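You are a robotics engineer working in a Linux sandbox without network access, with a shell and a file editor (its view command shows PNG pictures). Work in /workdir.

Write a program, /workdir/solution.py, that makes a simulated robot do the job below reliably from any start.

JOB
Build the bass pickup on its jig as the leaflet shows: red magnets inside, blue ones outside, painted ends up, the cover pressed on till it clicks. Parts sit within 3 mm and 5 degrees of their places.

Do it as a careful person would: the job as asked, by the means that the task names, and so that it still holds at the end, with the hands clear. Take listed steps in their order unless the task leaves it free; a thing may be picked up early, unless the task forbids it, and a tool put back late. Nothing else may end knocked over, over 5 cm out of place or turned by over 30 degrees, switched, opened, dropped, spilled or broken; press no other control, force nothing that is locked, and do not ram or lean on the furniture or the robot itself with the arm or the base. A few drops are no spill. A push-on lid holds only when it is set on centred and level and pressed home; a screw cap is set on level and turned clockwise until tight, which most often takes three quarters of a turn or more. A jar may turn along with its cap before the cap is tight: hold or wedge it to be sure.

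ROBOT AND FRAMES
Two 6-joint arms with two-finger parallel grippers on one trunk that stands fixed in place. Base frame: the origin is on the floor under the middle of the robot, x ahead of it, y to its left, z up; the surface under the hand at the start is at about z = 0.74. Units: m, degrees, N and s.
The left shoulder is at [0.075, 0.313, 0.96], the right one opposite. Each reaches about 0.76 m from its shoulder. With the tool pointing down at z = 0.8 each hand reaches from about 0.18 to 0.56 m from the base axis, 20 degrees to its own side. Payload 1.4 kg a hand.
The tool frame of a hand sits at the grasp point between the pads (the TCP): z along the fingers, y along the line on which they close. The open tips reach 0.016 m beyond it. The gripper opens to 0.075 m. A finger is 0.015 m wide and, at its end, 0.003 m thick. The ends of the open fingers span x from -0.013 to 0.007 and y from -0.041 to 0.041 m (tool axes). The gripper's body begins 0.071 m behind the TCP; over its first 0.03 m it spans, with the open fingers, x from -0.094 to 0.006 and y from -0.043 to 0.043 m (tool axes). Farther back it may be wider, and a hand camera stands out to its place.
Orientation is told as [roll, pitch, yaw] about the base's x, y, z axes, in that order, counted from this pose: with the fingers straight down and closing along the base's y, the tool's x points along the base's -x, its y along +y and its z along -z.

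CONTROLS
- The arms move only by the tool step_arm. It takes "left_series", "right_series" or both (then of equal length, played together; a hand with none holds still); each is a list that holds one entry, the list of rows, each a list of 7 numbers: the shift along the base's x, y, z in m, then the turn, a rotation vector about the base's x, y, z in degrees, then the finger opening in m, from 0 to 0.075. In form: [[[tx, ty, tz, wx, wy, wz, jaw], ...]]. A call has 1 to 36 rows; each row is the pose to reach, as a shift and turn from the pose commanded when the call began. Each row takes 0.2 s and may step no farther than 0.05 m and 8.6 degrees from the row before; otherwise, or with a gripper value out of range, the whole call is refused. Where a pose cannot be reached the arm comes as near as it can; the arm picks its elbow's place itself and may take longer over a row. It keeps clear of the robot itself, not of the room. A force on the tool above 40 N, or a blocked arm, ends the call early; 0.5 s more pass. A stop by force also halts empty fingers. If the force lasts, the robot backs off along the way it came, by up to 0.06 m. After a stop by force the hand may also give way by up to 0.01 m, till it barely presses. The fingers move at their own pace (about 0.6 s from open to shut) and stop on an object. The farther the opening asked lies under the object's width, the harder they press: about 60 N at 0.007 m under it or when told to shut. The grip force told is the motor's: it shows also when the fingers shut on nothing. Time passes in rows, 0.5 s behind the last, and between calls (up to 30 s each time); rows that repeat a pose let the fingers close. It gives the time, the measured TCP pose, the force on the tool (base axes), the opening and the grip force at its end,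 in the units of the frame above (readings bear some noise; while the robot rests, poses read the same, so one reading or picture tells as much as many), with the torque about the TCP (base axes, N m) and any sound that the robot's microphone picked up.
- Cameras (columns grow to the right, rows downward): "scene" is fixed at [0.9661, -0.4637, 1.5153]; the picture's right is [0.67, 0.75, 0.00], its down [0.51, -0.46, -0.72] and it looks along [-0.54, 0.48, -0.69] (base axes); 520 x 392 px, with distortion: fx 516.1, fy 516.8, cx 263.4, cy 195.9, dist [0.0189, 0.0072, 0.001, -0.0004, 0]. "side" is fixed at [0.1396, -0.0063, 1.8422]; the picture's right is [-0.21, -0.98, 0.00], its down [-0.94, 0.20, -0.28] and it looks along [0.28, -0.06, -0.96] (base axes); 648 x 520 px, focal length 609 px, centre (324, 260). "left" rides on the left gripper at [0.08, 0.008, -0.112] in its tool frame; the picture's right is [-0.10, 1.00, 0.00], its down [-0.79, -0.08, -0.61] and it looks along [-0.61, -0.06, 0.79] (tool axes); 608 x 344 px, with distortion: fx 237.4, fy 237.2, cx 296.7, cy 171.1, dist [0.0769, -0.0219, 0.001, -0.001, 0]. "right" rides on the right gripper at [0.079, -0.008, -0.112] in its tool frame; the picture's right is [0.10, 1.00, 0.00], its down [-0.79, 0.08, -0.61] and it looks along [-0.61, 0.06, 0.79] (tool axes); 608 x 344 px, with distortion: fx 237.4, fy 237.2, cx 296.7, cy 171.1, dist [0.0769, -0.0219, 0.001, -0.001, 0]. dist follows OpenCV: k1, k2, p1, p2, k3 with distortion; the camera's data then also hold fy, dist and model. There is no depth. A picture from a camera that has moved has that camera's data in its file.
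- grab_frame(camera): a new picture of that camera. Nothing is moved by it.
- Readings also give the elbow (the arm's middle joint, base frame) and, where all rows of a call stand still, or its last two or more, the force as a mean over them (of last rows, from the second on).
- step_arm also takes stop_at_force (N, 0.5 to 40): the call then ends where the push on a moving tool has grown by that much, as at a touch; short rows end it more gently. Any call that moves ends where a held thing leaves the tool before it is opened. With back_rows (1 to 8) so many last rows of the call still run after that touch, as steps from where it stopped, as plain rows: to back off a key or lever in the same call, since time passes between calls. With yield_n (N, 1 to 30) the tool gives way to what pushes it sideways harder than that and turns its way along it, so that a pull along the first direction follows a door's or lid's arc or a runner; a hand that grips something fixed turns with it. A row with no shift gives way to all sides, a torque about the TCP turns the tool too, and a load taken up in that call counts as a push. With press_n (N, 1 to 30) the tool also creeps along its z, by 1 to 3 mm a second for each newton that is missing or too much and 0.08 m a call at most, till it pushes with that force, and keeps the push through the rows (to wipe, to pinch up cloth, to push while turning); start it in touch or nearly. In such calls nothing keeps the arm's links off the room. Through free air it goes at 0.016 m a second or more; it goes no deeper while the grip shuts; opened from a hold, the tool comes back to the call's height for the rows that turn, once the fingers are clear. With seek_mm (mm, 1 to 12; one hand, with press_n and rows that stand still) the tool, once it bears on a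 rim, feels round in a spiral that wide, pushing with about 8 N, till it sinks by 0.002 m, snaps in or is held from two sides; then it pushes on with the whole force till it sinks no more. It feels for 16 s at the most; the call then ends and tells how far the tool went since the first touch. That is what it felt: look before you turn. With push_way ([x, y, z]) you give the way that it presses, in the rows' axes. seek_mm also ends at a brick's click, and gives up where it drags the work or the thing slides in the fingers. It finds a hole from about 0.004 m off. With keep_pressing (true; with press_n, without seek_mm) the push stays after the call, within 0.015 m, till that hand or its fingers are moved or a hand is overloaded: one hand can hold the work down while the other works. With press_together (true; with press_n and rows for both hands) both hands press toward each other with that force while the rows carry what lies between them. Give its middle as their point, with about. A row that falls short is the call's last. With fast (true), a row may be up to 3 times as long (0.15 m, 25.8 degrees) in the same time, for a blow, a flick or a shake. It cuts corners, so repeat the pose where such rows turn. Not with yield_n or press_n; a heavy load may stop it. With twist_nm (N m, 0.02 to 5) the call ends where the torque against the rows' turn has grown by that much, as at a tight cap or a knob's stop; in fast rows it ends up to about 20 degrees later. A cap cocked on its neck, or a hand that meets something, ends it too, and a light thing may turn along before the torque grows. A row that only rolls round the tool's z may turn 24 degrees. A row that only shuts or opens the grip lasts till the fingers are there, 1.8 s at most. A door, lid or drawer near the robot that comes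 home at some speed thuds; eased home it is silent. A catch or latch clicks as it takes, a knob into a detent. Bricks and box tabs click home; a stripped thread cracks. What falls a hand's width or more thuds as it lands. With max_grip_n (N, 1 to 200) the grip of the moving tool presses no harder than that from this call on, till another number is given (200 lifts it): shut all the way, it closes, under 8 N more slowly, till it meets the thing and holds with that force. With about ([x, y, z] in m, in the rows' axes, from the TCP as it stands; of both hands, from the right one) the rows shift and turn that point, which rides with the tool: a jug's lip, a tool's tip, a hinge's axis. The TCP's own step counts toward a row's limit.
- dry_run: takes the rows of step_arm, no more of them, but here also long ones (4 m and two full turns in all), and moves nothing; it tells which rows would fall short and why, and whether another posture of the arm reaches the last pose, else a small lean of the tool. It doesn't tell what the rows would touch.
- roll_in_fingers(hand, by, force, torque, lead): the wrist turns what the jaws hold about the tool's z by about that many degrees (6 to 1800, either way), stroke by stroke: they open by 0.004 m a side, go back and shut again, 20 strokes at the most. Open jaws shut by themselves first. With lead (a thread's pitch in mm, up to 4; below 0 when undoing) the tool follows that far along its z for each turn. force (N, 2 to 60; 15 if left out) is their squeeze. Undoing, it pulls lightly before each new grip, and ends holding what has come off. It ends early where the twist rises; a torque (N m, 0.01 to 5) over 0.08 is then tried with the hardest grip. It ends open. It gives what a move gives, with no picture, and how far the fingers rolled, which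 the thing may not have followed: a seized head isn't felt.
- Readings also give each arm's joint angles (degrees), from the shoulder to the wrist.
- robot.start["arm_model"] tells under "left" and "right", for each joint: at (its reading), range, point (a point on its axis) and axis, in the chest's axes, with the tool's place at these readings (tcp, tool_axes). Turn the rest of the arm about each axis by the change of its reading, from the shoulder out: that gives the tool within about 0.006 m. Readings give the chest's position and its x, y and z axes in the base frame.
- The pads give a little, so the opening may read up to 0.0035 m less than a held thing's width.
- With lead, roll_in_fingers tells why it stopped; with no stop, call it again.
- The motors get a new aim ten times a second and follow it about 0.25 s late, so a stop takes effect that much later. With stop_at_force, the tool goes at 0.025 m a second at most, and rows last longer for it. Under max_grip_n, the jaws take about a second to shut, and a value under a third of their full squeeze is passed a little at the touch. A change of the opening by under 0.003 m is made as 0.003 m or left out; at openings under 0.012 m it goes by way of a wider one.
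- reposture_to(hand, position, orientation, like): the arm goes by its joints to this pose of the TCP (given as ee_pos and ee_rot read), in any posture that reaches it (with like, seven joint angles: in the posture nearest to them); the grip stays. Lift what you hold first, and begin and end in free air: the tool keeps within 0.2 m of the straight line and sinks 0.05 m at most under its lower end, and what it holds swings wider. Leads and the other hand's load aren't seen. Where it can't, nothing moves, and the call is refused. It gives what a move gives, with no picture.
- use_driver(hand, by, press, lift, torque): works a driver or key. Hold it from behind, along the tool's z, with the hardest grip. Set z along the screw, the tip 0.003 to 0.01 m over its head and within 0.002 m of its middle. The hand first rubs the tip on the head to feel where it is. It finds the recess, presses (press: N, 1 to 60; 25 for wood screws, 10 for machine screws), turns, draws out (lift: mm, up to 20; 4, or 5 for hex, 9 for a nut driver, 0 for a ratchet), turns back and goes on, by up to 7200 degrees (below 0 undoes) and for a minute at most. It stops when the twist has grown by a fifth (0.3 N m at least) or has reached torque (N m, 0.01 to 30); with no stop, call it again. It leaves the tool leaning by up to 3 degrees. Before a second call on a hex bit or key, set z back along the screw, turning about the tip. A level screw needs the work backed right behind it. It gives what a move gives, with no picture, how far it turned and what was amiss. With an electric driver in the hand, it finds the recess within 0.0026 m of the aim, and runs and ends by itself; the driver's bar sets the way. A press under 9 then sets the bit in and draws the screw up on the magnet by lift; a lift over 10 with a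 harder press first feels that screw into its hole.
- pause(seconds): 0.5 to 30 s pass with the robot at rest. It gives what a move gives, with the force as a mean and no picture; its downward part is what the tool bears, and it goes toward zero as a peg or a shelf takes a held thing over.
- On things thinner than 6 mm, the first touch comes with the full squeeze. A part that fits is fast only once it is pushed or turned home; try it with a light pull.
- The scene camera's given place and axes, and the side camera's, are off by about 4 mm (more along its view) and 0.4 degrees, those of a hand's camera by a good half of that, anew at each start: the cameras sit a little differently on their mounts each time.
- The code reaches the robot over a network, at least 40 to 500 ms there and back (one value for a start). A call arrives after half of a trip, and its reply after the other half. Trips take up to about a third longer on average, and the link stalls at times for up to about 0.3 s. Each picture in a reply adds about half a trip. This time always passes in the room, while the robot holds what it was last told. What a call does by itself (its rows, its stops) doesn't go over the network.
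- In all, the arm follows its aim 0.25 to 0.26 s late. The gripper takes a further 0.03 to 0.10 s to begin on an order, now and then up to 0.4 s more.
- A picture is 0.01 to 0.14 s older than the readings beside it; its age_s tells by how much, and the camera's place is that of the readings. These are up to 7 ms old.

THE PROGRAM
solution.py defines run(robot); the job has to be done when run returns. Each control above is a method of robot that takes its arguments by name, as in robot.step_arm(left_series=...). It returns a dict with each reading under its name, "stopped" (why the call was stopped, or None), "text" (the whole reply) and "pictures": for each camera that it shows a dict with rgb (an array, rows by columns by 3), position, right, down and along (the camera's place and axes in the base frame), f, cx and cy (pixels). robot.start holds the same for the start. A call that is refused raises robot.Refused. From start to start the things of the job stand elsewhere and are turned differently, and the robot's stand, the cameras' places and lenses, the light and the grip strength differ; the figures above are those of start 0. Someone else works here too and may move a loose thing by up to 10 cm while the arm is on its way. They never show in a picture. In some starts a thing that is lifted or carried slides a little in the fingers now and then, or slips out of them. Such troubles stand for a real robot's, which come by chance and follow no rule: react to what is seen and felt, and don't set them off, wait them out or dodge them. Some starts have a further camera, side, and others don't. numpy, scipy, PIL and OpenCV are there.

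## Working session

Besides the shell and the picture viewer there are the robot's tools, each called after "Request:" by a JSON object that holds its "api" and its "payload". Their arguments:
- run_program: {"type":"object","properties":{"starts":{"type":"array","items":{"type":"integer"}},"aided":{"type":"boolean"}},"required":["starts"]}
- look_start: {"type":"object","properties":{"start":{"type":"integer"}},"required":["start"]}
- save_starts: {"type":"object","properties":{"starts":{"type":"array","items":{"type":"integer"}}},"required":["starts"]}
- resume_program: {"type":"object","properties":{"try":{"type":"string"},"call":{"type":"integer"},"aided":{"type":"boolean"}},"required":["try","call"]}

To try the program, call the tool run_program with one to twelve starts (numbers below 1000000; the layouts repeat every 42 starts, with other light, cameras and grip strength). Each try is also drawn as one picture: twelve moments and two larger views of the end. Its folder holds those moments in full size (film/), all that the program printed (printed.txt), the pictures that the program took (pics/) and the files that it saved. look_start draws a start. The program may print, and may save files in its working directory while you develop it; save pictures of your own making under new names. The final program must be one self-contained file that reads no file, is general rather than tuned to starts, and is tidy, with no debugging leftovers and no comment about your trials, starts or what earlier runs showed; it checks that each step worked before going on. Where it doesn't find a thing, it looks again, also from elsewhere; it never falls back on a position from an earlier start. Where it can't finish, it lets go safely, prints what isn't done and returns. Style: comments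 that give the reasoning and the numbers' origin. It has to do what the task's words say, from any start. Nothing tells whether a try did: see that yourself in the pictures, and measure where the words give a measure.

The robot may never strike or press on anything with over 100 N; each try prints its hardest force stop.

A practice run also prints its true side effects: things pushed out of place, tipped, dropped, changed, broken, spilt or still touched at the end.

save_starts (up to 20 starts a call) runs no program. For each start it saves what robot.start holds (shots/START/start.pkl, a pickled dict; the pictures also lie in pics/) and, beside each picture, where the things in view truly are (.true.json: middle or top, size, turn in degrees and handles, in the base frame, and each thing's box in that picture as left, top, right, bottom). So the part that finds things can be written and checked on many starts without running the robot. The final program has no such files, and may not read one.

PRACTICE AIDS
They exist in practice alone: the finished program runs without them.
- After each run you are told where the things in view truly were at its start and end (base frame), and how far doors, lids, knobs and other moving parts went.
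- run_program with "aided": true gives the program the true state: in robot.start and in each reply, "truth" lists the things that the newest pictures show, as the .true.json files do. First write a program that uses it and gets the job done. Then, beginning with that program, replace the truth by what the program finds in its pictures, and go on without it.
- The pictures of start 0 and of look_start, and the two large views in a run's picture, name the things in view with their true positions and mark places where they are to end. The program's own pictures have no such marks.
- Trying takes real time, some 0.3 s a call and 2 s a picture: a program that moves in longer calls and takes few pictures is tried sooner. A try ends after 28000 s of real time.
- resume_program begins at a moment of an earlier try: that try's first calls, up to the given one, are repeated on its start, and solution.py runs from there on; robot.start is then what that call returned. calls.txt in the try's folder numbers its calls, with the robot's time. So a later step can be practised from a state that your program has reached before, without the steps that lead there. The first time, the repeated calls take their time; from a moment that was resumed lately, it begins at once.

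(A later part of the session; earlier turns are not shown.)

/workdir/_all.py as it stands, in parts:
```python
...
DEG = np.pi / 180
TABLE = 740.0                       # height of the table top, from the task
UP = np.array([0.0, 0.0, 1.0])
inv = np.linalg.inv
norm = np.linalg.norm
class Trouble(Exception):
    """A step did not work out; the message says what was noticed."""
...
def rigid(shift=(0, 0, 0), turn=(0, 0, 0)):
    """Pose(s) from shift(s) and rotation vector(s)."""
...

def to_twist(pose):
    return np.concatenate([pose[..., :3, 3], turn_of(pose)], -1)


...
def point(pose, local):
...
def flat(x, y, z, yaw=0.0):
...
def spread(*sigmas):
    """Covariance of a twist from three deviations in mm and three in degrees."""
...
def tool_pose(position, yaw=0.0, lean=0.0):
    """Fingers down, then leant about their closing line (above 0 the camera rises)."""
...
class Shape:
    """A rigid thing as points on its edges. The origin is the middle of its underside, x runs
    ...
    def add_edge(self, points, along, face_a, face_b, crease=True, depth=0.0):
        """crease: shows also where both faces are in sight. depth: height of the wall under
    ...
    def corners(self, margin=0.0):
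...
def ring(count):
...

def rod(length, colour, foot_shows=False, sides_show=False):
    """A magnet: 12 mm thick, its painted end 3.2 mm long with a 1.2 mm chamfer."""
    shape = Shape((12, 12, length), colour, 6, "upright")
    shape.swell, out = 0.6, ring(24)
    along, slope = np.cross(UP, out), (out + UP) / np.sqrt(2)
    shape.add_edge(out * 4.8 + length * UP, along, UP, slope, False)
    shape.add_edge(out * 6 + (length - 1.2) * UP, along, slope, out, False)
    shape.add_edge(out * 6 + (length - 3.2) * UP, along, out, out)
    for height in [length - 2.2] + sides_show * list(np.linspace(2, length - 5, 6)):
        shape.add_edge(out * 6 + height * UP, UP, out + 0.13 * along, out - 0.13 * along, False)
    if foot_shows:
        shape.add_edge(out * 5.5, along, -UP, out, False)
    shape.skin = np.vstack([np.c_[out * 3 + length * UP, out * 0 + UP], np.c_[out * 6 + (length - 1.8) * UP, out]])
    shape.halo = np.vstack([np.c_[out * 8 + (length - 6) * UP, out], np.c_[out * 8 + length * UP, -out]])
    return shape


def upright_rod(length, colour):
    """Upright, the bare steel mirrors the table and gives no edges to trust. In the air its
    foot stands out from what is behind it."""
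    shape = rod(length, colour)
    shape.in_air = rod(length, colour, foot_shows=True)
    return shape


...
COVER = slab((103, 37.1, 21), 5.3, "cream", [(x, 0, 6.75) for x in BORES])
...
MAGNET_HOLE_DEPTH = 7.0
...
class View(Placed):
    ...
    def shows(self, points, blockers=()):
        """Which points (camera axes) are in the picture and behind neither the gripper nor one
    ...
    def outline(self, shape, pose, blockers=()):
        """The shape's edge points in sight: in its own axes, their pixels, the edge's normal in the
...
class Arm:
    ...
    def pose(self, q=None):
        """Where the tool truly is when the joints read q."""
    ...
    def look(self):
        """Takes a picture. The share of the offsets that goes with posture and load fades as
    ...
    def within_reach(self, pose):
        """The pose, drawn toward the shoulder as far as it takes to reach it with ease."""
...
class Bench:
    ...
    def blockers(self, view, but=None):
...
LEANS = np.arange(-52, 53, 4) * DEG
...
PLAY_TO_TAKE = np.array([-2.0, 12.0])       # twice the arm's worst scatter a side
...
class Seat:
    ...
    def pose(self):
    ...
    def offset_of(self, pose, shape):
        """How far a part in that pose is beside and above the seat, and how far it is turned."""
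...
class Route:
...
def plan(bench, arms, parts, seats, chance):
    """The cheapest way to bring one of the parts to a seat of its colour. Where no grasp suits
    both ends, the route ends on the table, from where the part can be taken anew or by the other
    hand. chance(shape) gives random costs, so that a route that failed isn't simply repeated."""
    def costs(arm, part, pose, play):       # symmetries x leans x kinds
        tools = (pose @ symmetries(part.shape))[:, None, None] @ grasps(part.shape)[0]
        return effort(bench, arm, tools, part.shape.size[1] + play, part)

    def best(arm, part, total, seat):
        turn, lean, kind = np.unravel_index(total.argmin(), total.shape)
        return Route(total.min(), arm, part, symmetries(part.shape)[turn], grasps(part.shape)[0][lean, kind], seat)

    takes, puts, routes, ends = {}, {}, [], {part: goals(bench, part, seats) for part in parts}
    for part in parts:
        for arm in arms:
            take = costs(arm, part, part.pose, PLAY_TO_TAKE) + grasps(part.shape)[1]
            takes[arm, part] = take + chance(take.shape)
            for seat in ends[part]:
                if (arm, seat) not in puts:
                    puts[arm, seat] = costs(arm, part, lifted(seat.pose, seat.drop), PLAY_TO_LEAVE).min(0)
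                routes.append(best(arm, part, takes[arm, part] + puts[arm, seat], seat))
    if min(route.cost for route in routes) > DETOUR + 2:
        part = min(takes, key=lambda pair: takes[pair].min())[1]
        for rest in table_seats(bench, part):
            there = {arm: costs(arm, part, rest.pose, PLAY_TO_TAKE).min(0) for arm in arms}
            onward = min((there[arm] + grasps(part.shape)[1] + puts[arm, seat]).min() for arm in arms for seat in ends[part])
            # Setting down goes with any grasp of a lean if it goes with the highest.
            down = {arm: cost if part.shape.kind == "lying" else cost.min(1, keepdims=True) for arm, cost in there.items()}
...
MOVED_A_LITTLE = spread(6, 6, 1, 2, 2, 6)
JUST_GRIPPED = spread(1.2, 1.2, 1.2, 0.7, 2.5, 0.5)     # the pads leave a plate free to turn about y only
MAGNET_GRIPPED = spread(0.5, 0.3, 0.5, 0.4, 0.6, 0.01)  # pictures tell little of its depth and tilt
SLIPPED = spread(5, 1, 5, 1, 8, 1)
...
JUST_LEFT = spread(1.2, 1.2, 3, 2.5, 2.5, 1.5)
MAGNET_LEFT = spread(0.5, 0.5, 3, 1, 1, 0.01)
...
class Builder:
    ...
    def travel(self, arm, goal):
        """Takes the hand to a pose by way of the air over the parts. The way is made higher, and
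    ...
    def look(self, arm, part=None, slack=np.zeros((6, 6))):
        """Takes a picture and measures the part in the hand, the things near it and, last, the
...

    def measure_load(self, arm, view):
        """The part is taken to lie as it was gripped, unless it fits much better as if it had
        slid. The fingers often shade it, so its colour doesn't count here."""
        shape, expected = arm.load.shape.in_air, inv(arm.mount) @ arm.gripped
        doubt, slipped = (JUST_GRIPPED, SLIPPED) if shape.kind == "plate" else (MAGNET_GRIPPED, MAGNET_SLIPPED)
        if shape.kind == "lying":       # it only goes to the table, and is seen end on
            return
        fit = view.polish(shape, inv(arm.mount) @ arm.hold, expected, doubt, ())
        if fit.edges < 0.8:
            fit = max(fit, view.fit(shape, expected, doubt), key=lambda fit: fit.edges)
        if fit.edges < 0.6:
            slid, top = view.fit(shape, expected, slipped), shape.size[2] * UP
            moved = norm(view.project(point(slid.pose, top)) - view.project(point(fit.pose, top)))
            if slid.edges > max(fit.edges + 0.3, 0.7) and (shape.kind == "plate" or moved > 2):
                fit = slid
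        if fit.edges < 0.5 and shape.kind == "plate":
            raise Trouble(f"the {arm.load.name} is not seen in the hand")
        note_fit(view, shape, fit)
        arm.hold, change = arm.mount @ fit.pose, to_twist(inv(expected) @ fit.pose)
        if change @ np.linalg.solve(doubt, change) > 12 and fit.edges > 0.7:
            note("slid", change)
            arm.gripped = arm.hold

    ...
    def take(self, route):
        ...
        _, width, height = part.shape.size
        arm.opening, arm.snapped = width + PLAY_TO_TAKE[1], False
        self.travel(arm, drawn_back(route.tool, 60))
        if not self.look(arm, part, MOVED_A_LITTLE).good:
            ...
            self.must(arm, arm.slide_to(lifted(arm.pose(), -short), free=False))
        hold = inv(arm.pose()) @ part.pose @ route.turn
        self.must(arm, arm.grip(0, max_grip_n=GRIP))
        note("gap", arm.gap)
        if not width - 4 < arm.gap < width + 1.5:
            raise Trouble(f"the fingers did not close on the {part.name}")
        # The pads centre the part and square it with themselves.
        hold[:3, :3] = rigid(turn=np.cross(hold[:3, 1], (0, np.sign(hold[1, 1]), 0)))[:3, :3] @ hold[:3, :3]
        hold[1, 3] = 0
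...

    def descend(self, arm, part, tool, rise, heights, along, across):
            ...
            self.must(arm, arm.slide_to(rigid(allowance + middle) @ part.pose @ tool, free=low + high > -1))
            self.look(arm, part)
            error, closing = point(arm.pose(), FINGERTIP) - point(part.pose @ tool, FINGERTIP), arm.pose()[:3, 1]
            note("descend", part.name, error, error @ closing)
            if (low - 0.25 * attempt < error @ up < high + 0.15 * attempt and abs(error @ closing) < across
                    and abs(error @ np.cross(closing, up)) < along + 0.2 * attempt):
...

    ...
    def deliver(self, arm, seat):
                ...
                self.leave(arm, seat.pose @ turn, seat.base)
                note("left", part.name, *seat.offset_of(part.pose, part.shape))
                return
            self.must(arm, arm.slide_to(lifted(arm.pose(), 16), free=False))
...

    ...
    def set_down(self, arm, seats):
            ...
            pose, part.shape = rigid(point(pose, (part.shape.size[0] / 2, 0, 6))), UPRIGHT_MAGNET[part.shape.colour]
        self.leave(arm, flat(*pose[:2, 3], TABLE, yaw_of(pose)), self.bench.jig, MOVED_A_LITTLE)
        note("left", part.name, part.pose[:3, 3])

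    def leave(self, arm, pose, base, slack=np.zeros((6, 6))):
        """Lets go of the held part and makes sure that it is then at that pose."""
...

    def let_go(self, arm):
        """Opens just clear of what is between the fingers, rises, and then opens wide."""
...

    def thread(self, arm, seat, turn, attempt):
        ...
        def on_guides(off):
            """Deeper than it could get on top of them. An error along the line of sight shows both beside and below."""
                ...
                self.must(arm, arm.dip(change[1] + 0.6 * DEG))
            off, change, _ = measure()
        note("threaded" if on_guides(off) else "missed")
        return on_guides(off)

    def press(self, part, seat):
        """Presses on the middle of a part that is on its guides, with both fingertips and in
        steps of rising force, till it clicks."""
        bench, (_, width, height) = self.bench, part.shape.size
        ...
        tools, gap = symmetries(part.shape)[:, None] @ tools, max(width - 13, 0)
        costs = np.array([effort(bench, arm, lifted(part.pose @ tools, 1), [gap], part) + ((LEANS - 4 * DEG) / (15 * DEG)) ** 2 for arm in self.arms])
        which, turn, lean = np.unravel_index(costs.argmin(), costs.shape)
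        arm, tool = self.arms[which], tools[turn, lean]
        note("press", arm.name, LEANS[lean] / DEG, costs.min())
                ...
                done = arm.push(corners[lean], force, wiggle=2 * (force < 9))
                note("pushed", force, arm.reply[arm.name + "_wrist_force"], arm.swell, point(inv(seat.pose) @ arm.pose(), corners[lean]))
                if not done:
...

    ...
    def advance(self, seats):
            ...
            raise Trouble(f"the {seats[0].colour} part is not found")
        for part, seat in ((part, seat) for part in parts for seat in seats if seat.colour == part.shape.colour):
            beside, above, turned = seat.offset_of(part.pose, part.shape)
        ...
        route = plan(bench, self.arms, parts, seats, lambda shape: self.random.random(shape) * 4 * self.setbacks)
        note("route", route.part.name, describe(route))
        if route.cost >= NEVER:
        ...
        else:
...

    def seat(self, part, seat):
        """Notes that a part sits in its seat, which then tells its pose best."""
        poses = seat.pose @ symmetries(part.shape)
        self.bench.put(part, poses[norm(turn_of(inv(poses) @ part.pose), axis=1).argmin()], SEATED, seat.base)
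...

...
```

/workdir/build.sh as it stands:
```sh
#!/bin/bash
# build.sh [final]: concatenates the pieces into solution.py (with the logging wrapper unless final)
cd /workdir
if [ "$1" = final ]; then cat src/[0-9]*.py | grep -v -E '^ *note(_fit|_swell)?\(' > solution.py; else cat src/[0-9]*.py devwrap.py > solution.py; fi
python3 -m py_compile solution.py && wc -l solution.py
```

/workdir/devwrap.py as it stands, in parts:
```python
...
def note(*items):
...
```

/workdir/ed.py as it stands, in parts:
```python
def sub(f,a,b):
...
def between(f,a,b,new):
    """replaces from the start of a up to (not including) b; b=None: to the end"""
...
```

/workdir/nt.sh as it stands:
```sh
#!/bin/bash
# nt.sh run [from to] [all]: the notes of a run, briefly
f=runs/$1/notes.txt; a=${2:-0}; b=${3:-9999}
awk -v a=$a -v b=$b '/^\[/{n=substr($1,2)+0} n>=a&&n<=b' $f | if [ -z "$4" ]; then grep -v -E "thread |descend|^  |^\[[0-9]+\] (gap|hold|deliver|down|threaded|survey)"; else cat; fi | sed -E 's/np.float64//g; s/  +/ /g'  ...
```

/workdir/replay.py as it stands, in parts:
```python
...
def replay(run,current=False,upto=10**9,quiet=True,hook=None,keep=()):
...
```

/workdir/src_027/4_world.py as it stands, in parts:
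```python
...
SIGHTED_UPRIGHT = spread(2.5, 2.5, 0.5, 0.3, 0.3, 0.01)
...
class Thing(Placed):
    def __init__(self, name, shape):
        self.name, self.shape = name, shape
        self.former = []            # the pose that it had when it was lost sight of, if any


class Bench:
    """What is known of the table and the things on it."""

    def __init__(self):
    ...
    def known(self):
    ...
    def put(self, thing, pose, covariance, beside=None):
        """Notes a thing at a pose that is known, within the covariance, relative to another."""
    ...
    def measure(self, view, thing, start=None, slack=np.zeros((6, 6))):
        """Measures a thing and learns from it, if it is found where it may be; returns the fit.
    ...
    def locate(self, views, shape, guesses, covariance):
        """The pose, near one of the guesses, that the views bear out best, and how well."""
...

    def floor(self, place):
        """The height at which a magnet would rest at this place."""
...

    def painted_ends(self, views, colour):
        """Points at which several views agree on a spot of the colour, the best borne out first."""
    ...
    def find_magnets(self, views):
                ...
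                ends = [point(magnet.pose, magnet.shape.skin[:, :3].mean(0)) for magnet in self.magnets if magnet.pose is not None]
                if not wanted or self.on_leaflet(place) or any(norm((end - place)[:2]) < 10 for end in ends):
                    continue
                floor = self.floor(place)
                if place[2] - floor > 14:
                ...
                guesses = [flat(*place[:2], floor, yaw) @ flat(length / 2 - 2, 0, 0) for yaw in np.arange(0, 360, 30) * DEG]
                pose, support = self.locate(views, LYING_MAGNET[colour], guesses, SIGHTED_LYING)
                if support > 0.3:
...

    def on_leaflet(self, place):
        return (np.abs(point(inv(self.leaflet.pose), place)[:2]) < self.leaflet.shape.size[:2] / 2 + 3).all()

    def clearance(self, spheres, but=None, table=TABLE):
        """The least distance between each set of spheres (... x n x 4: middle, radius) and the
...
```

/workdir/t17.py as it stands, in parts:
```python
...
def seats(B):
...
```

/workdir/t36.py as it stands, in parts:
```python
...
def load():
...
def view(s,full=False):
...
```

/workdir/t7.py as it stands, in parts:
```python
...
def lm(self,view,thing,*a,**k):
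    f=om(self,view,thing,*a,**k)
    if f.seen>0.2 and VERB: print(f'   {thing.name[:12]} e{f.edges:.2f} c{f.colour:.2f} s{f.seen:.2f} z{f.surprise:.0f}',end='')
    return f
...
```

```bash
cd /workdir && cat > e2.py <<'E'
from ed import *
between('1','def rod(','def upright_rod','''def rod(length, colour, foot_shows=False, sides_show=False):
    """A magnet: 12 mm thick, its painted end 4.6 mm long with a 1.2 mm chamfer."""
    shape = Shape((12, 12, length), colour, 6, "upright")
    shape.swell, out = 0.5, ring(24)
    along, slope = np.cross(UP, out), (out + UP) / np.sqrt(2)
    shape.add_edge(out * 4.8 + length * UP, along, UP, slope, False)
    shape.add_edge(out * 6 + (length - 1.2) * UP, along, slope, out, False)
    shape.add_edge(out * 6 + (length - 4.6) * UP, along, out, out)
    for height in [length - 2.9] + sides_show * list(np.linspace(2, length - 6, 6)):
        shape.add_edge(out * 6 + height * UP, UP, out + 0.13 * along, out - 0.13 * along, False)
    if foot_shows:
        shape.add_edge(out * 5.5, along, -UP, out, False)
    shape.skin = np.vstack([np.c_[out * 3 + length * UP, out * 0 + UP], np.c_[out * 6 + (length - 2.5) * UP, out]])
    shape.halo = np.vstack([np.c_[out * 8 + (length - 7) * UP, out], np.c_[out * 8 + length * UP, -out]])
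    return shape


''')
between('4','    def floor(self','    def painted_ends','''    def footholds(self, place):
        """Where a magnet seen at about this place could have its foot: first on the topmost
        surface there, then in each hole that is near enough."""
        surface, holes = TABLE, []
        for thing in self.known():
            (x, y, _), (length, width, height) = point(inv(thing.pose), place), thing.shape.size
            if thing not in self.magnets and abs(x) < length / 2 - 1 and abs(y) < width / 2 - 1:
                surface = max(surface, point(thing.pose, (x, y, height))[2])
                bottom = height - MAGNET_HOLE_DEPTH if thing in self.boards else 0
                holes += [point(thing.pose, (a, b, bottom)) for a, b, radius in thing.shape.holes if radius > 6 and np.hypot(x - a, y - b) < 9.7]
        return [np.r_[place[:2], surface]] + holes

''')
between('4','''                floor = self.floor(place)''','''                pose, support = self.locate(views, LYING''','''                feet = self.footholds(place)
                foot = min(feet, key=lambda foot: abs(foot[2] + length - place[2]))
                if place[2] - foot[2] > length - 8:
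                    wanted[0].shape = upright
                    self.put(wanted.pop(0), rigid(foot), SIGHTED_UPRIGHT, self.jig)
                    continue
                guesses = [flat(*feet[0], yaw) @ flat(length / 2 - 2, 0, 0) for yaw in np.arange(0, 360, 30) * DEG]
''')
sub('4','''    def on_leaflet(self, place):
        return (np.abs(point(inv(self.leaflet.pose), place)[:2]) < self.leaflet.shape.size[:2] / 2 + 3).all()

''','')
sub('4','self.on_leaflet(place)','self.leaflet.covers(place)')
sub('4','''lost sight of, if any
''','''lost sight of, if any

    def covers(self, place):
        """Whether a place lies over, in or under the thing."""
        return (np.abs(point(inv(self.pose), place)[:2]) < self.shape.size[:2] / 2 + 3).all()
''')
sub('5','takes[arm, part] = take + chance(take.shape)','takes[arm, part] = take + chance((len(LEANS), 1)) + chance(take.shape[2])')
sub('5','PLAY_TO_LEAVE).min(0)','PLAY_TO_LEAVE).min(0) + chance(1)')
sub('6','spread(0.5, 0.3, 0.5, 0.4, 0.6, 0.01)','spread(0.7, 0.3, 0.5, 0.4, 0.6, 0.01)')
sub('6','''        hold = inv(arm.pose()) @ part.pose @ route.turn
''','')
sub('6','''        # The pads centre the part and square it with themselves.
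''','''        hold = inv(arm.pose()) @ part.pose @ route.turn
        # The pads centre the part and square it with themselves.
''')
sub('6','''        arm.opening, arm.snapped = width + PLAY_TO_TAKE[1], False
''','''        arm.opening = width + PLAY_TO_TAKE[1]
        for each in self.arms:
            each.snapped = False
''')
sub('6','''    def measure_load(self''','''    def inspect(self, part):
        """Measures a part from the front, 40 degrees off the vertical, where its height shows."""
        arm = min(self.arms, key=self.parked.__contains__)
        self.travel(arm, arm.within_reach(tool_pose(part.pose[:3, 3] + (part.shape.size[2] + 55) * UP, 0, -20 * DEG)))
        if not self.look(arm, part, MOVED_A_LITTLE).good:
            raise Trouble(f"the {part.name} is not where it should be")

    def measure_load(self''')
sub('6','''                note("left", part.name, *seat.offset_of(part.pose, part.shape))
''','')
sub('6','''self.bench.jig, MOVED_A_LITTLE)
''','''self.bench.jig)
        self.inspect(part)
''')
between('6','    def leave(self','    def let_go','''    def leave(self, arm, pose, base):
        """Lets go of the held part, which should then come to rest at that pose."""
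        part = arm.load
        self.let_go(arm)
        self.bench.put(part, pose, JUST_LEFT if part.shape.kind == "plate" else MAGNET_LEFT, base)

''')
sub('6','''            off, change, _ = measure()
        note("threaded"''','''            off, change, _ = measure()
        else:
            if shape.kind == "upright" and not on_guides(off) and abs(off[2]) < 3:
                # It rests on the rim, some 0.3 mm down the chamfer, which tells its depth in the picture.
                sight = (arm.hold - arm.mount)[:3, 3]
                arm.gripped = arm.hold = rigid(-0.7 * (off[2] + 0.3) * sight / (arm.pose()[2, :3] @ sight)) @ arm.hold
        note("threaded"''')
sub('6','''+ ((LEANS - 4 * DEG) / (15 * DEG)) ** 2 for arm in self.arms])
''','''for arm in self.arms])
        costs += ((LEANS - 4 * DEG) / (15 * DEG)) ** 2 + self.chance(costs.shape)
''')
sub('6','''        self.look(arm, part)
        note("pressed", *seat.offset_of(part.pose, part.shape))

''','''
''')
sub('6','def press(self, part, seat):','def press(self, part):')
sub('6','point(inv(seat.pose) @ arm.pose(), corners[lean])','point(inv(part.pose) @ arm.pose(), corners[lean])')
between('6','''        for part, seat in ((part, seat) for part in parts''','''        note("route"''','''        arrived = [part for part in parts if bench.jig.covers(part.pose[:3, 3])]
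        if any(self.settle(part, seats) for part in arrived):
            return
        route = plan(bench, self.arms, arrived or parts, seats, self.chance)
''')
between('6','''    def seat(self, part''','''        poses = seat.pose @ symm''','''    def chance(self, shape):
        """Random costs that grow with each setback, so that what failed isn't simply repeated."""
        return self.random.random(shape) * 2 * self.setbacks

    def settle(self, part, seats):
        """Checks a part that is on the jig, and presses it home if it is on its guides but not
        down. Returns whether it then sits in one of the seats."""
        for pressed in (False, True):
            self.inspect(part)
            seat = min((seat for seat in seats if seat.colour == part.shape.colour), key=lambda seat: norm((seat.pose - part.pose)[:2, 3]))
            beside, above, turned = seat.offset_of(part.pose, part.shape)
            note("left", part.name, beside, above, turned / DEG)
            if beside > 2 or above > seat.entry - 3 or turned > 8 * DEG or part.shape.kind == "lying":
                return False
            if self.snapped if part.shape is COVER else above < (1.8 if part.shape.kind == "plate" else 2.5):
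                self.seat(part, seat)
                return True
            if not pressed:
                self.press(part)
        if part.shape is COVER:
            raise Trouble("the cover does not click")
        return False

    def seat(self, part, seat):
        """Notes that a part sits in its seat, which then tells its pose best."""
''')
sub('5','''hand. chance(shape) gives random costs, so that a route that failed isn't simply repeated."""''','''hand. chance(shape) gives random costs."""''')
E
python3 e2.py && ./build.sh && python3 -c "import solution" && grep -n "def find_magnets" -A24 src/4_world.py | head -30; cat st.py
```

```text
1895 solution.py
146:    def find_magnets(self, views):
147-        """Finds the magnets that aren't known. One whose paint is near the floor is lying."""
148-        for colour, upright in UPRIGHT_MAGNET.items():
149-            wanted = [magnet for magnet in self.magnets if magnet.pose is None and magnet.shape.colour == colour]
150-            length = upright.size[2]
151-            for place in self.painted_ends(views, colour) if wanted else []:
152-                ends = [point(magnet.pose, magnet.shape.skin[:, :3].mean(0)) for magnet in self.magnets if magnet.pose is not None]
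153-                if not wanted or self.leaflet.covers(place) or any(norm((end - place)[:2]) < 10 for end in ends):
154-                    continue
155-                feet = self.footholds(place)
156-                foot = min(feet, key=lambda foot: abs(foot[2] + length - place[2]))
157-                if place[2] - foot[2] > length - 8:
158-                    wanted[0].shape = upright
159-                    self.put(wanted.pop(0), rigid(foot), SIGHTED_UPRIGHT, self.jig)
160-                    continue
161-                guesses = [flat(*feet[0], yaw) @ flat(length / 2 - 2, 0, 0) for yaw in np.arange(0, 360, 30) * DEG]
162-                pose, support = self.locate(views, LYING_MAGNET[colour], guesses, SIGHTED_LYING)
163-                if support > 0.3:
164-                    wanted[0].shape = LYING_MAGNET[colour]
165-                    self.put(wanted.pop(0), pose, SIGHTED_LYING, self.jig)
166-
167-    def find_leaflet(self, views):
168-        """The leaflet's foot is the first band of paper beyond the jig that is wider than the
169-        jig. Its ends are where wood is seen again; unseen table counts as leaflet."""
170-        paper = cv2.blur(top_view(views, "paper", TABLE), (3, 5), anchor=(1, 0))
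"""st.py prefix [word]: per route the attempts"""
import sys,glob,re
rows=[]
for d in sorted(sum((glob.glob(f'/workdir/runs/{p}*') for p in sys.argv[1].split(',')),[])):
    cur=None
    for l in open(d+'/notes.txt'):
        m=re.match(r'\[(\d+)\] (\S+)(.*)',l)
        if not m:continue
        k,w,rest=int(m[1]),m[2],m[3]
        if w=='route':
            cur=dict(run=d.split('/')[-1].replace('start',''),k=k,name=re.sub(' (left|right).*','',rest).strip(),arm=re.search('left|right',rest)[0][0],lean=int(re.search(r'lean(-?\d+)',rest)[1]),ev='',rest='rest' in rest);rows.append(cur)
        elif cur and w in('descend','deliver','thread','threaded','slid','TROUBLE','left','down'):
            cur['ev']+={'descend':'v','deliver':' D','thread':'.','threaded':'T','slid':'s','TROUBLE':'!','left':'L','down':'_'}[w]
            if w in('left','TROUBLE'):cur=None
for r in sorted(rows,key=lambda r:r['lean']):
    if len(sys.argv)<3 or sys.argv[2] in r['name']:print(r['run'],r['k'],r['name'][:5],r['arm'],r['lean'],'R'*r['rest'],r['ev'][:90])
```

Request:
{"api": "run_program", "payload": {"starts": [46,62]}}

```text
start 46: the program ran to its end; ended at 646 s after 366 calls; force stops 0; side effects: none; picture: runs/028_start46/film.png
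truly, at the start (base frame, m): brass baseplate middle [0.376, 0.12, 0.753], turned 91.0 degrees; copper coil middle [0.489, -0.367, 0.759], turned 98.0 degrees; short magnet middle [0.535, -0.408, 0.752], turned 94.0 degrees; tall magnet middle [0.376, -0.219, 0.753], turned -152.0 degrees; tall magnet middle [0.517, -0.214, 0.753], turned 84.0 degrees; short magnet middle [0.391, -0.389, 0.752], turned -81.0 degrees; top plate middle [0.477, 0.112, 0.759], turned 0.0 degrees; pickup cover middle [0.477, 0.042, 0.76], turned 0.0 degrees; plate board middle [0.47, 0.115, 0.748], turned -90.0 degrees; magnet board middle [0.47, -0.315, 0.746], turned -90.0 degrees; pickup jig middle [0.47, -0.1, 0.753], turned -90.0 degrees; red patch plug middle [0.46, 0.285, 0.747], turned -178.0 degrees; red patch plug middle [0.5, 0.285, 0.747], turned -178.0 degrees; pickup leaflet middle [0.634, -0.1, 0.883], turned -90.0 degrees; green patch plug middle [0.54, 0.285, 0.747], turned -178.0 degrees; yellow patch plug middle [0.46, -0.486, 0.747], turned 2.0 degrees
truly, at the end (base frame, m): brass baseplate middle [0.469, -0.101, 0.763], turned 90.0 degrees; copper coil middle [0.469, -0.101, 0.768], turned -90.0 degrees; short magnet middle [0.469, -0.072, 0.773], turned 106.0 degrees; tall magnet middle [0.469, -0.091, 0.774], turned -62.0 degrees; tall magnet middle [0.47, -0.111, 0.774], turned 105.0 degrees; short magnet middle [0.469, -0.13, 0.773], turned 15.0 degrees; top plate middle [0.469, -0.1, 0.777], turned -89.0 degrees; pickup cover middle [0.469, -0.101, 0.771], turned 90.0 degrees; red patch lead middle [0.481, 0.409, 0.743]; red patch plug middle [0.46, 0.285, 0.747], turned -178.0 degrees; yellow patch plug middle [0.46, -0.486, 0.747], turned 2.0 degrees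; magnet board middle [0.47, -0.315, 0.746], turned -90.0 degrees; red patch plug middle [0.5, 0.285, 0.747], turned -178.0 degrees; yellow patch plug middle [0.5, -0.486, 0.747], turned 2.0 degrees; green patch plug middle [0.54, 0.285, 0.747], turned -178.0 degrees; blue patch plug middle [0.54, -0.486, 0.747], turned 2.0 degrees
truly, parts that move: middle fret slides from 0 (shut) to 2 (open) mm: 0 at the start, 0 to 0 on the way, 0 at the end
Setback: the top plate is not where it should be
The pickup is built and its cover has clicked.
cpu 76 s, calls 366, t 646.2

start 62: the program ran to its end; ended at 1108 s after 464 calls; force stops 0; side effects: none; picture: runs/028_start62/film.png
truly, at the start (base frame, m): brass baseplate middle [0.488, 0.351, 0.757], turned -163.0 degrees; copper coil middle [0.534, -0.182, 0.759], turned 174.0 degrees; short magnet middle [0.546, -0.143, 0.756], turned -90.0 degrees; tall magnet middle [0.497, -0.061, 0.753], turned -127.0 degrees; tall magnet middle [0.49, -0.127, 0.753], turned -57.0 degrees; short magnet middle [0.546, -0.231, 0.756], turned -90.0 degrees; top plate middle [0.577, 0.262, 0.759], turned 0.0 degrees; pickup cover middle [0.577, 0.192, 0.76], turned 0.0 degrees; red patch lead middle [0.581, 0.559, 0.743]; red patch plug middle [0.56, 0.435, 0.747], turned -178.0 degrees; yellow patch plug middle [0.56, -0.336, 0.747], turned 2.0 degrees; yellow patch lead middle [0.58, -0.459, 0.743]; red patch plug middle [0.6, 0.435, 0.747], turned -178.0 degrees; yellow patch plug middle [0.6, -0.336, 0.747], turned 2.0 degrees; green patch plug middle [0.64, 0.435, 0.747], turned -178.0 degrees; green patch lead middle [0.66, 0.559, 0.743]
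truly, at the end (base frame, m): brass baseplate middle [0.57, 0.05, 0.763], turned 90.0 degrees; copper coil middle [0.569, 0.051, 0.768], turned 90.0 degrees; short magnet middle [0.57, 0.08, 0.773], turned 89.0 degrees; tall magnet middle [0.57, 0.06, 0.774], turned -109.0 degrees; tall magnet middle [0.569, 0.041, 0.774], turned -75.0 degrees; short magnet middle [0.569, 0.021, 0.773], turned -61.0 degrees; top plate middle [0.296, 0.013, 0.742], turned 0.0 degrees; pickup cover middle [0.577, 0.192, 0.76], turned 0.0 degrees; pickup jig middle [0.57, 0.05, 0.753], turned -90.0 degrees; magnet board middle [0.575, -0.166, 0.746], turned -90.0 degrees; yellow patch plug middle [0.56, -0.336, 0.747], turned 2.0 degrees; yellow patch lead middle [0.58, -0.459, 0.743]; plate board middle [0.57, 0.265, 0.748], turned -90.0 degrees; yellow patch plug middle [0.6, -0.336, 0.747], turned 2.0 degrees; blue patch plug middle [0.64, -0.336, 0.747], turned 2.0 degrees; pickup leaflet middle [0.734, 0.05, 0.883], turned -90.0 degrees
truly, parts that move: middle fret slides from 0 (shut) to 2 (open) mm: 0 at the start, 0 to 0 on the way, 0 at the end
Setback: the left arm does not reach that far
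Setback: the left arm does not reach that far
Setback: the top plate lies so in the hand that it can't go to its seat
Setback: the top plate lies so in the hand that it can't go to its seat
Setback: the top plate is not where it was
Setback: the left arm stopped short: out of reach
Setback: reposture_to was refused: it found no way there; nothing moved
Setback: reposture_to was refused: it found no way there; nothing moved
Setback: reposture_to was refused: it found no way there; nothing moved
While clearing away: reposture_to was refused: it found no way there; nothing moved
While clearing away: reposture_to was refused: it found no way there; nothing moved
While clearing away: reposture_to was refused: it found no way there; nothing moved
While clearing away: reposture_to was refused: it found no way there; nothing moved
While clearing away: reposture_to was refused: it found no way there; nothing moved
While clearing away: reposture_to was refused: it found no way there; nothing moved
Not done: top plate, cover
cpu 207 s, calls 455, t 1104.5
```

```bash
cd /workdir; ./nt.sh 028_start46; echo; ./nt.sh 028_start62 | cut -c1-220
```

```text
[15] route baseplate right c3.1 lean-4 x-10 z1.8 yaw91
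[56] left baseplate 0.68 -0.02 0.13
[56] route coil right c0.0 lean-0 x-10 z3.0 yaw-82
[87] left coil 0.66 0.19 0.42
[87] route blue magnet right c0.0 lean4 x-0 z12.5 yaw0
[113] left blue magnet 0.22 -0.24 0.68
[113] route red magnet right c0.0 lean4 x-0 z15.5 yaw75
[145] left red magnet 0.17 3.16 0.46
[145] press right 4.00 0.00
[152] pushed 4 [-0.4, -0.4, 5.1] ((0.0), (23.84828695390501)) [-1.07 -0.24 22.91]
[153] pushed 8 [0.6, 0.2, 10.2] ((0.0), (37.11520241657471)) [-1.35 0.31 22.54]
[159] left red magnet 0.45 3.18 0.63
[159] route red magnet right c0.0 lean4 x-0 z15.5 yaw90
[182] missed
[202] left red magnet 0.45 -0.05 0.73
[202] route red magnet right c0.0 lean4 x-0 z15.5 yaw0
[234] left red magnet 0.38 -0.04 0.57
[234] route blue magnet right c0.0 lean4 x-0 z12.5 yaw90
[257] missed
[276] left blue magnet 0.24 -1.02 0.56
[276] route top plate left c5.1 lean-28 x-10 z1.5 yaw0
[300] TROUBLE the top plate is not where it should be
[316] left top plate 1.22 -0.88 1.42
[316] route cover right c1.6 lean-20 x-10 z12.6 yaw1
[350] left cover 0.30 1.76 0.49
[350] press right 4.00 0.00
[357] pushed 4 [-2.1, -0.6, 6.9] ((0.0), (26.152204538778474)) [ 0.95 1.13 20.23]
[358] pushed 10 [-1.0, -0.4, 12.4] ((0.0), (46.40314210413575)) [ 2.01 1.53 19.36]
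[359] !! None | ['heard: snap']
[359] pushed 15 [0.2, -0.5, 16.9] ((0.0), (63.28828578160737)) [ 2.13 2.01 17.29]
[365] left cover 0.59 0.75 0.45

[15] route baseplate left c10.5 lean-40 x-18 z5.2 yaw16
[56] left baseplate 1.25 -0.05 0.39
[56] route coil right c18.6 lean-4 x-10 z3.5 yaw-7 ->rest [390.00 0.00]
[76] left coil [389.89 -0.09 740.25]
[76] route coil left c13.4 lean-44 x-27 z8.2 yaw0
[87] TROUBLE the left arm does not reach that far
[98] left coil [390.27 -1.65 739.37]
[112] route coil left c12.8 lean-44 x-27 z8.2 yaw-1
[123] TROUBLE the left arm does not reach that far
[134] left coil [390.02 -1.76 739.92]
[148] route coil left c14.9 lean-44 x-27 z8.2 yaw0
[174] left coil 1.04 -0.46 0.37
[174] route red magnet left c6.9 lean-24 x2 z15.9 yaw-45
[206] left red magnet 0.21 -0.60 0.45
[206] route blue magnet right c9.1 lean-32 x2 z13.2 yaw-0
[238] left blue magnet 0.32 2.05 1.28
[238] route red magnet left c9.4 lean-32 x2 z16.2 yaw-45
[267] missed
[287] left red magnet 0.43 -0.56 0.66
[287] route blue magnet right c13.2 lean4 x-0 z12.5 yaw120 ->rest [390.00 -0.00]
[317] left blue magnet [391.15 0.07 740.87]
[317] route blue magnet left c8.2 lean-28 x2 z15.0 yaw0
[347] left blue magnet 0.38 0.07 0.97
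[347] route top plate left c27.6 lean-44 x-27 z6.5 yaw-1
[357] TROUBLE the top plate lies so in the hand that it can't go to its seat
[368] left top plate [390.51 1.07 740.37]
[382] route top plate left c29.3 lean-44 x-27 z6.5 yaw-1
[394] TROUBLE the top plate lies so in the hand that it can't go to its seat
[405] left top plate [390.60 -1.48 740.22]
[419] route top plate left c34.1 lean-44 x-27 z6.5 yaw-0
[423] TROUBLE the top plate is not where it was
[454] route top plate left c30.1 lean-44 x-27 z6.5 yaw-1
[455] !! None | ["left hand out of reach, approached as far as the arm can: row 9 (row 9: the arm would meet the robot's body; short by 0.007 m and 3.
[455] TROUBLE the left arm stopped short: out of reach
[455] TROUBLE reposture_to was refused: it found no way there; nothing moved
[455] TROUBLE reposture_to was refused: it found no way there; nothing moved
[455] TROUBLE reposture_to was refused: it found no way there; nothing moved
```

```bash
cd /workdir && python3 fc.py 028_start46 3 4 145:235,50,365,150 159 202 276 300:180,30,440,200 && python3 - <<'E'
import pickle
L=pickle.load(open('/workdir/runs/028_start62/log.pkl','rb'))
print(L[455][2]['text'][:1200])
E
```

```text
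t: 1104.5
left_ee_pos: [0.2872, 0.0247, 0.8166]
left_ee_rot: [6.7, -31.8, -1.1]
left_wrist_force: [0.5, -1.7, -0.9]
left_moment: [0.0, 0.07, -0.02]
left_finger_gap: 0.042
left_grip_force: 0.1
left_joint angles: [58.9, 23.4, 0.0, 116.8, 27.8, 120.4, 56.5]
left_elbow: [0.124, 0.1931, 1.202]
left hand out of reach, approached as far as the arm can: row 9 (row 9: the arm would meet the robot's body; short by 0.007 m and 3.0 degrees)
right_ee_pos: [0.2622, -0.3963, 0.9427]
right_ee_rot: [-0.4, -0.6, 3.9]
right_wrist_force: [1.0, -0.3, 0.8]
right_moment: [-0.03, 0.01, -0.02]
right_finger_gap: 0.075
right_grip_force: 0.0
right_joint angles: [-20.7, -1.9, 0.0, 114.9, 66.3, 90.1, -24.6]
right_elbow: [0.0701, -0.304, 1.2241]
left joints allow a turn about the tool's z of: [150.0, -60.0]
chest position: [0.0001, -0.0001, 0.96]
chest axes: [[1.0, 0.0, 0.0], [0.0, 1.0, 0.0], [0.0, 0.0, 1.0]]
```

View /workdir/v/m.png

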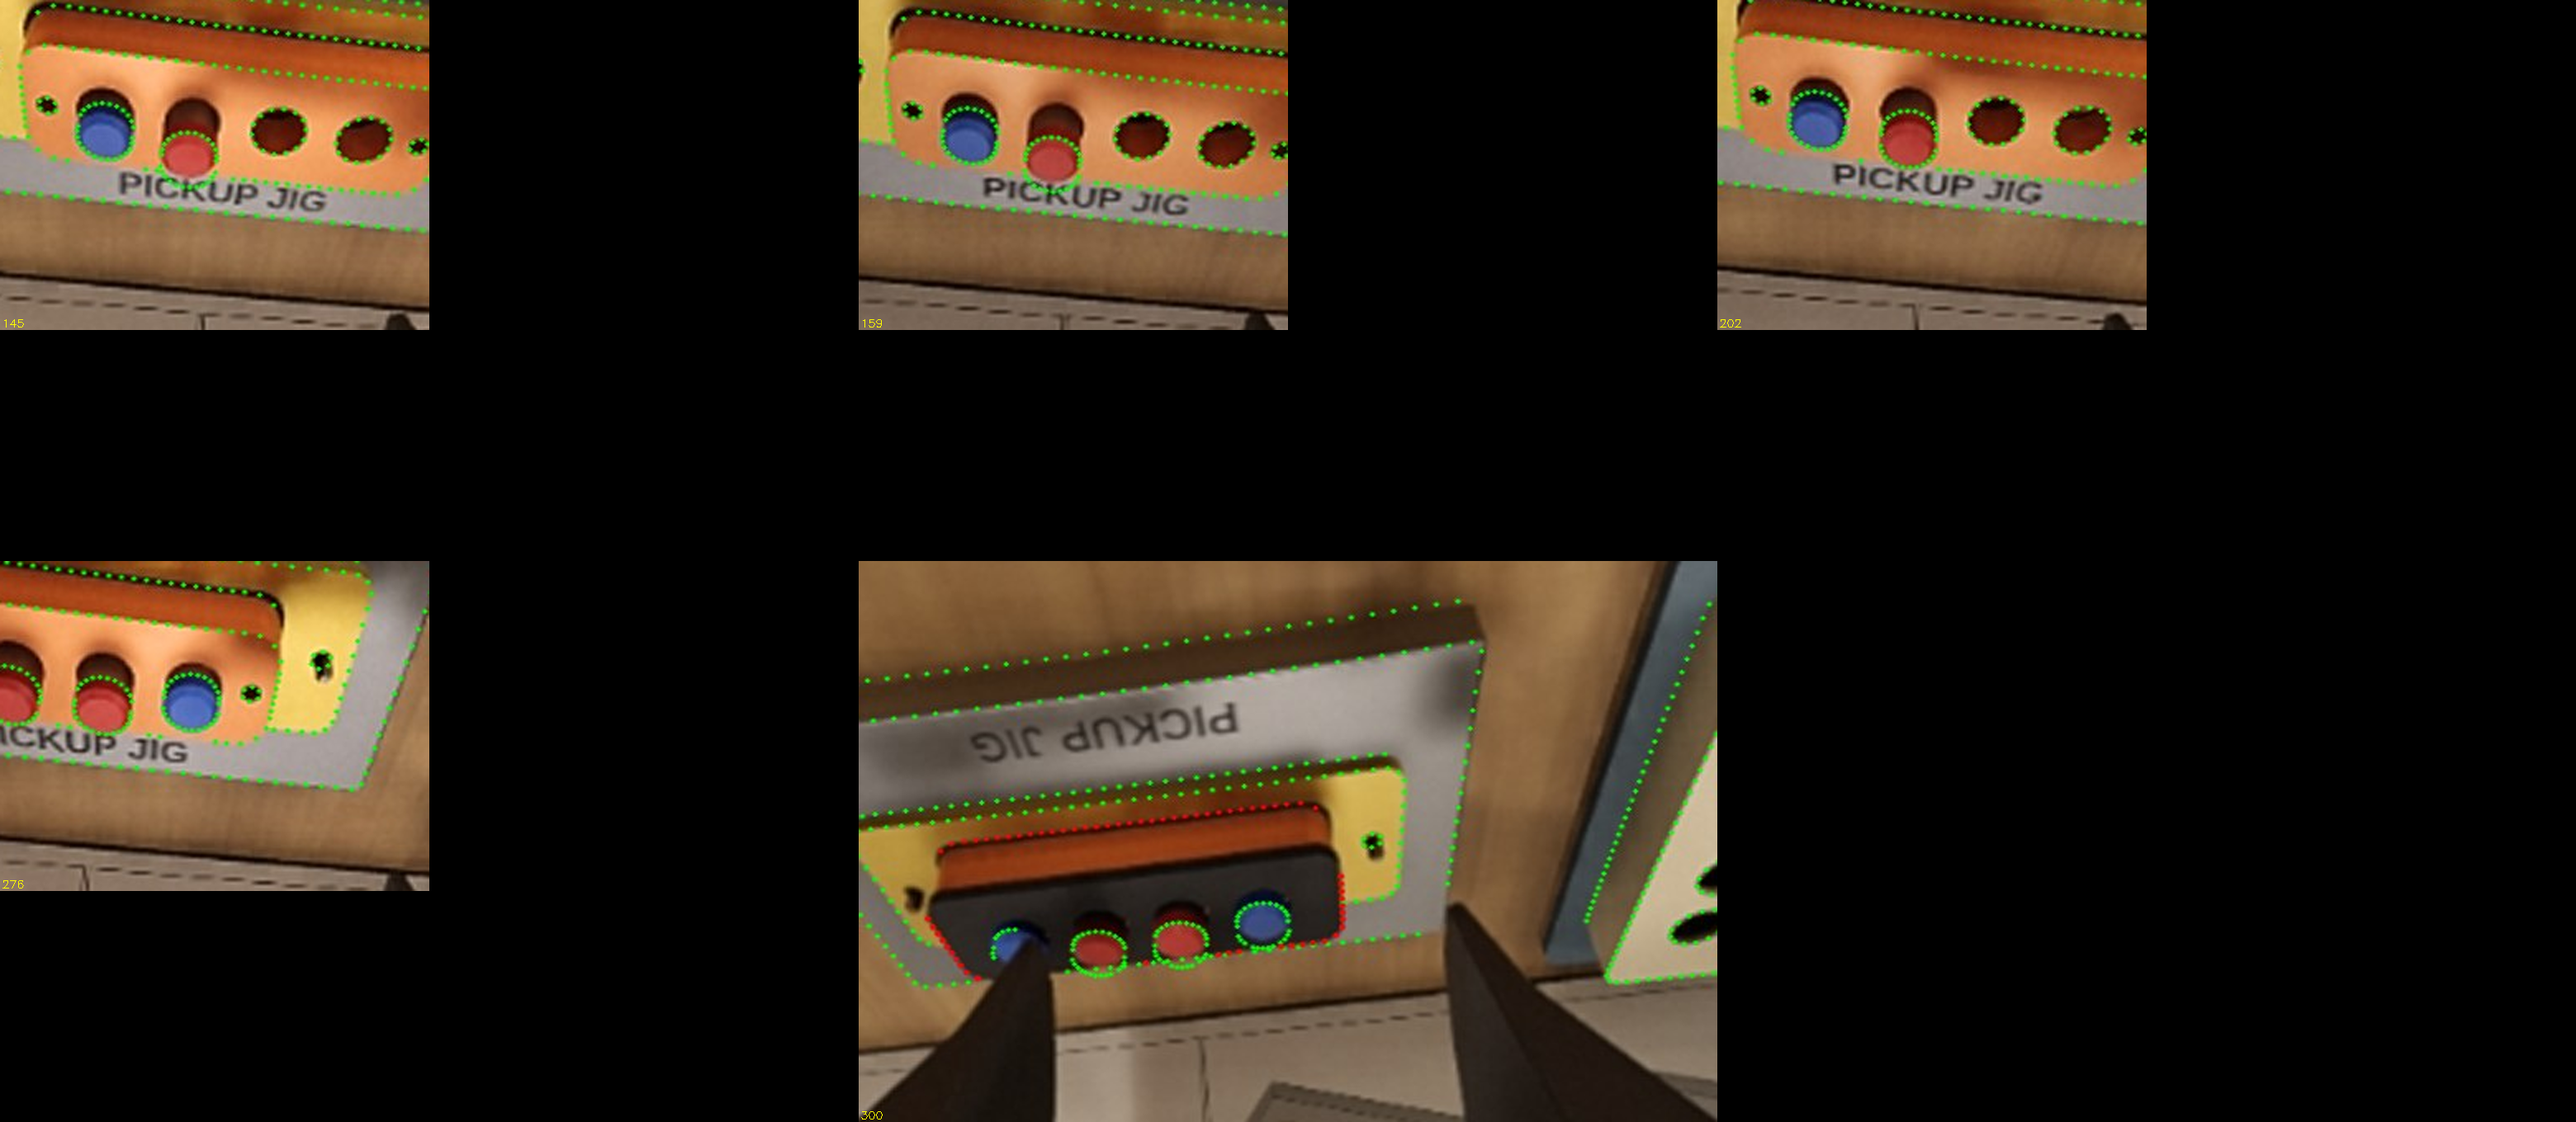

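```bash
cd /workdir && cat > t39.py <<'E'
from replay import replay
import numpy as np,sys
c=int(sys.argv[2])
def hook(g):
    om=g['Bench'].measure;inv=g['inv'];DEG=g['DEG']
    def m(self,view,thing,start=None,slack=np.zeros((6,6))):
        E=thing.pose.copy();bl=self.blockers(view,thing)
        if view.call==c and thing.name=='top plate':
            P=inv(view.pose)@E;print([ (s.colour,round(view.outline(thing.shape,P,[(s,p)])[4],2)) for s,p in bl],E.round(2))
        f=om(self,view,thing,start,slack)
        if view.call==c:print(thing.name,f'e{f.edges:.2f} c{f.colour:.2f} s{f.seen:.2f} z{f.surprise:.0f}',(g['to_twist'](inv(E)@view.pose@f.pose)/[1,1,1,DEG,DEG,DEG]).round(1))
        return f
    g['Bench'].measure=m
g=replay(sys.argv[1],upto=c+1,hook=hook)
E
timeout 570 python3 t39.py 028_start46 300 2>&1 | cut -c1-400; ./nt.sh 028_start46 276 300 a | cut -c1-100
```

```text
jig e0.86 c0.81 s0.93 z2 [0.10 0.00 0.00 0.10 0.00 0.00]
baseplate e0.99 c0.61 s0.74 z5 [ 0.30  0.10 -0.20 -0.00 -0.00  0.00]
coil e1.00 c0.50 s0.18 z4 [-0.00  0.10 -0.40 -0.10  0.20  0.20]
cover e0.99 c1.00 s1.00 z2 [-0.00  0.00  0.10 -0.40 -0.10 -0.10]
blue magnet e0.89 c1.00 s0.35 z40 [-0.10 -0.20  1.10  1.10  0.10 -0.00]
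red magnet e0.69 c0.76 s1.00 z27 [-0.60 -0.20  1.10  0.80 -0.20 -0.00]
red magnet e0.65 c0.77 s1.00 z18 [-0.40 -0.20  0.90  0.60 -0.20 -0.00]
blue magnet e0.73 c0.89 s1.00 z19 [ 0.60 -0.40  0.90  0.70  0.10 -0.00]
[('grey', np.float64(0.89)), ('slate', np.float64(0.89)), ('slate', np.float64(0.89)), ('brass', np.float64(0.89)), ('copper', np.float64(0.89)), ('cream', np.float64(0.89)), ('blue', np.float64(0.84)), ('red', np.float64(0.75)), ('red', np.float64(0.75)), ('blue', np.float64(0.79))] [[  0.02   1.00   0.00 470.42]
 [ -1.00   0.02  -0.00 -93.84]
 [ -0.00  -0.00   1.00 775.43]
 [  0.00   0.00   0.00   1.00]]
top plate e1.00 c1.00 s0.19 z2 [-1.10  0.40 -2.20  0.40 -0.10  1.00]
[('grey', np.float64(0.89)), ('slate', np.float64(0.89)), ('slate', np.float64(0.89)), ('brass', np.float64(0.89)), ('copper', np.float64(0.89)), ('cream', np.float64(0.89)), ('blue', np.float64(0.84)), ('red', np.float64(0.75)), ('red', np.float64(0.75)), ('blue', np.float64(0.79))] [[  0.02   1.00   0.00 470.42]
 [ -1.00   0.02  -0.00 -93.84]
 [ -0.00  -0.00   1.00 775.43]
 [  0.00   0.00   0.00   1.00]]
top plate e1.00 c1.00 s0.19 z1 [-1.10  0.50 -2.20  0.30 -0.10  1.10]
[276] left blue magnet 0.24 -1.02 0.56
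[276] route top plate left c5.1 lean-28 x-10 z1.5 yaw0
[284] descend top plate [-1.17 -0.23 -1.91] -0.22
[285] gap 29.10
[287] hold [ 0.43 0.06 0.55 0.25 -0.22 0.23]
[287] deliver 1.19 3
[291] thread [-0.35 -0.96 -0.60 -0.40 0.48 -0.08] [ 0.00 0.02 0.00 -0.23 0.11 0.05]
[293] thread [-1.16 -1.22 -1.60 -0.39 0.76 -0.09] [ 0.00 0.05 0.00 -0.43 -0.02 0.11]
[295] thread [-1.65 -1.41 -8.80 -0.97 1.23 0.23] [ 0.00 0.07 0.00 -0.52 -0.13 -0.22]
[295] threaded
[300] TROUBLE the top plate is not where it should be
```

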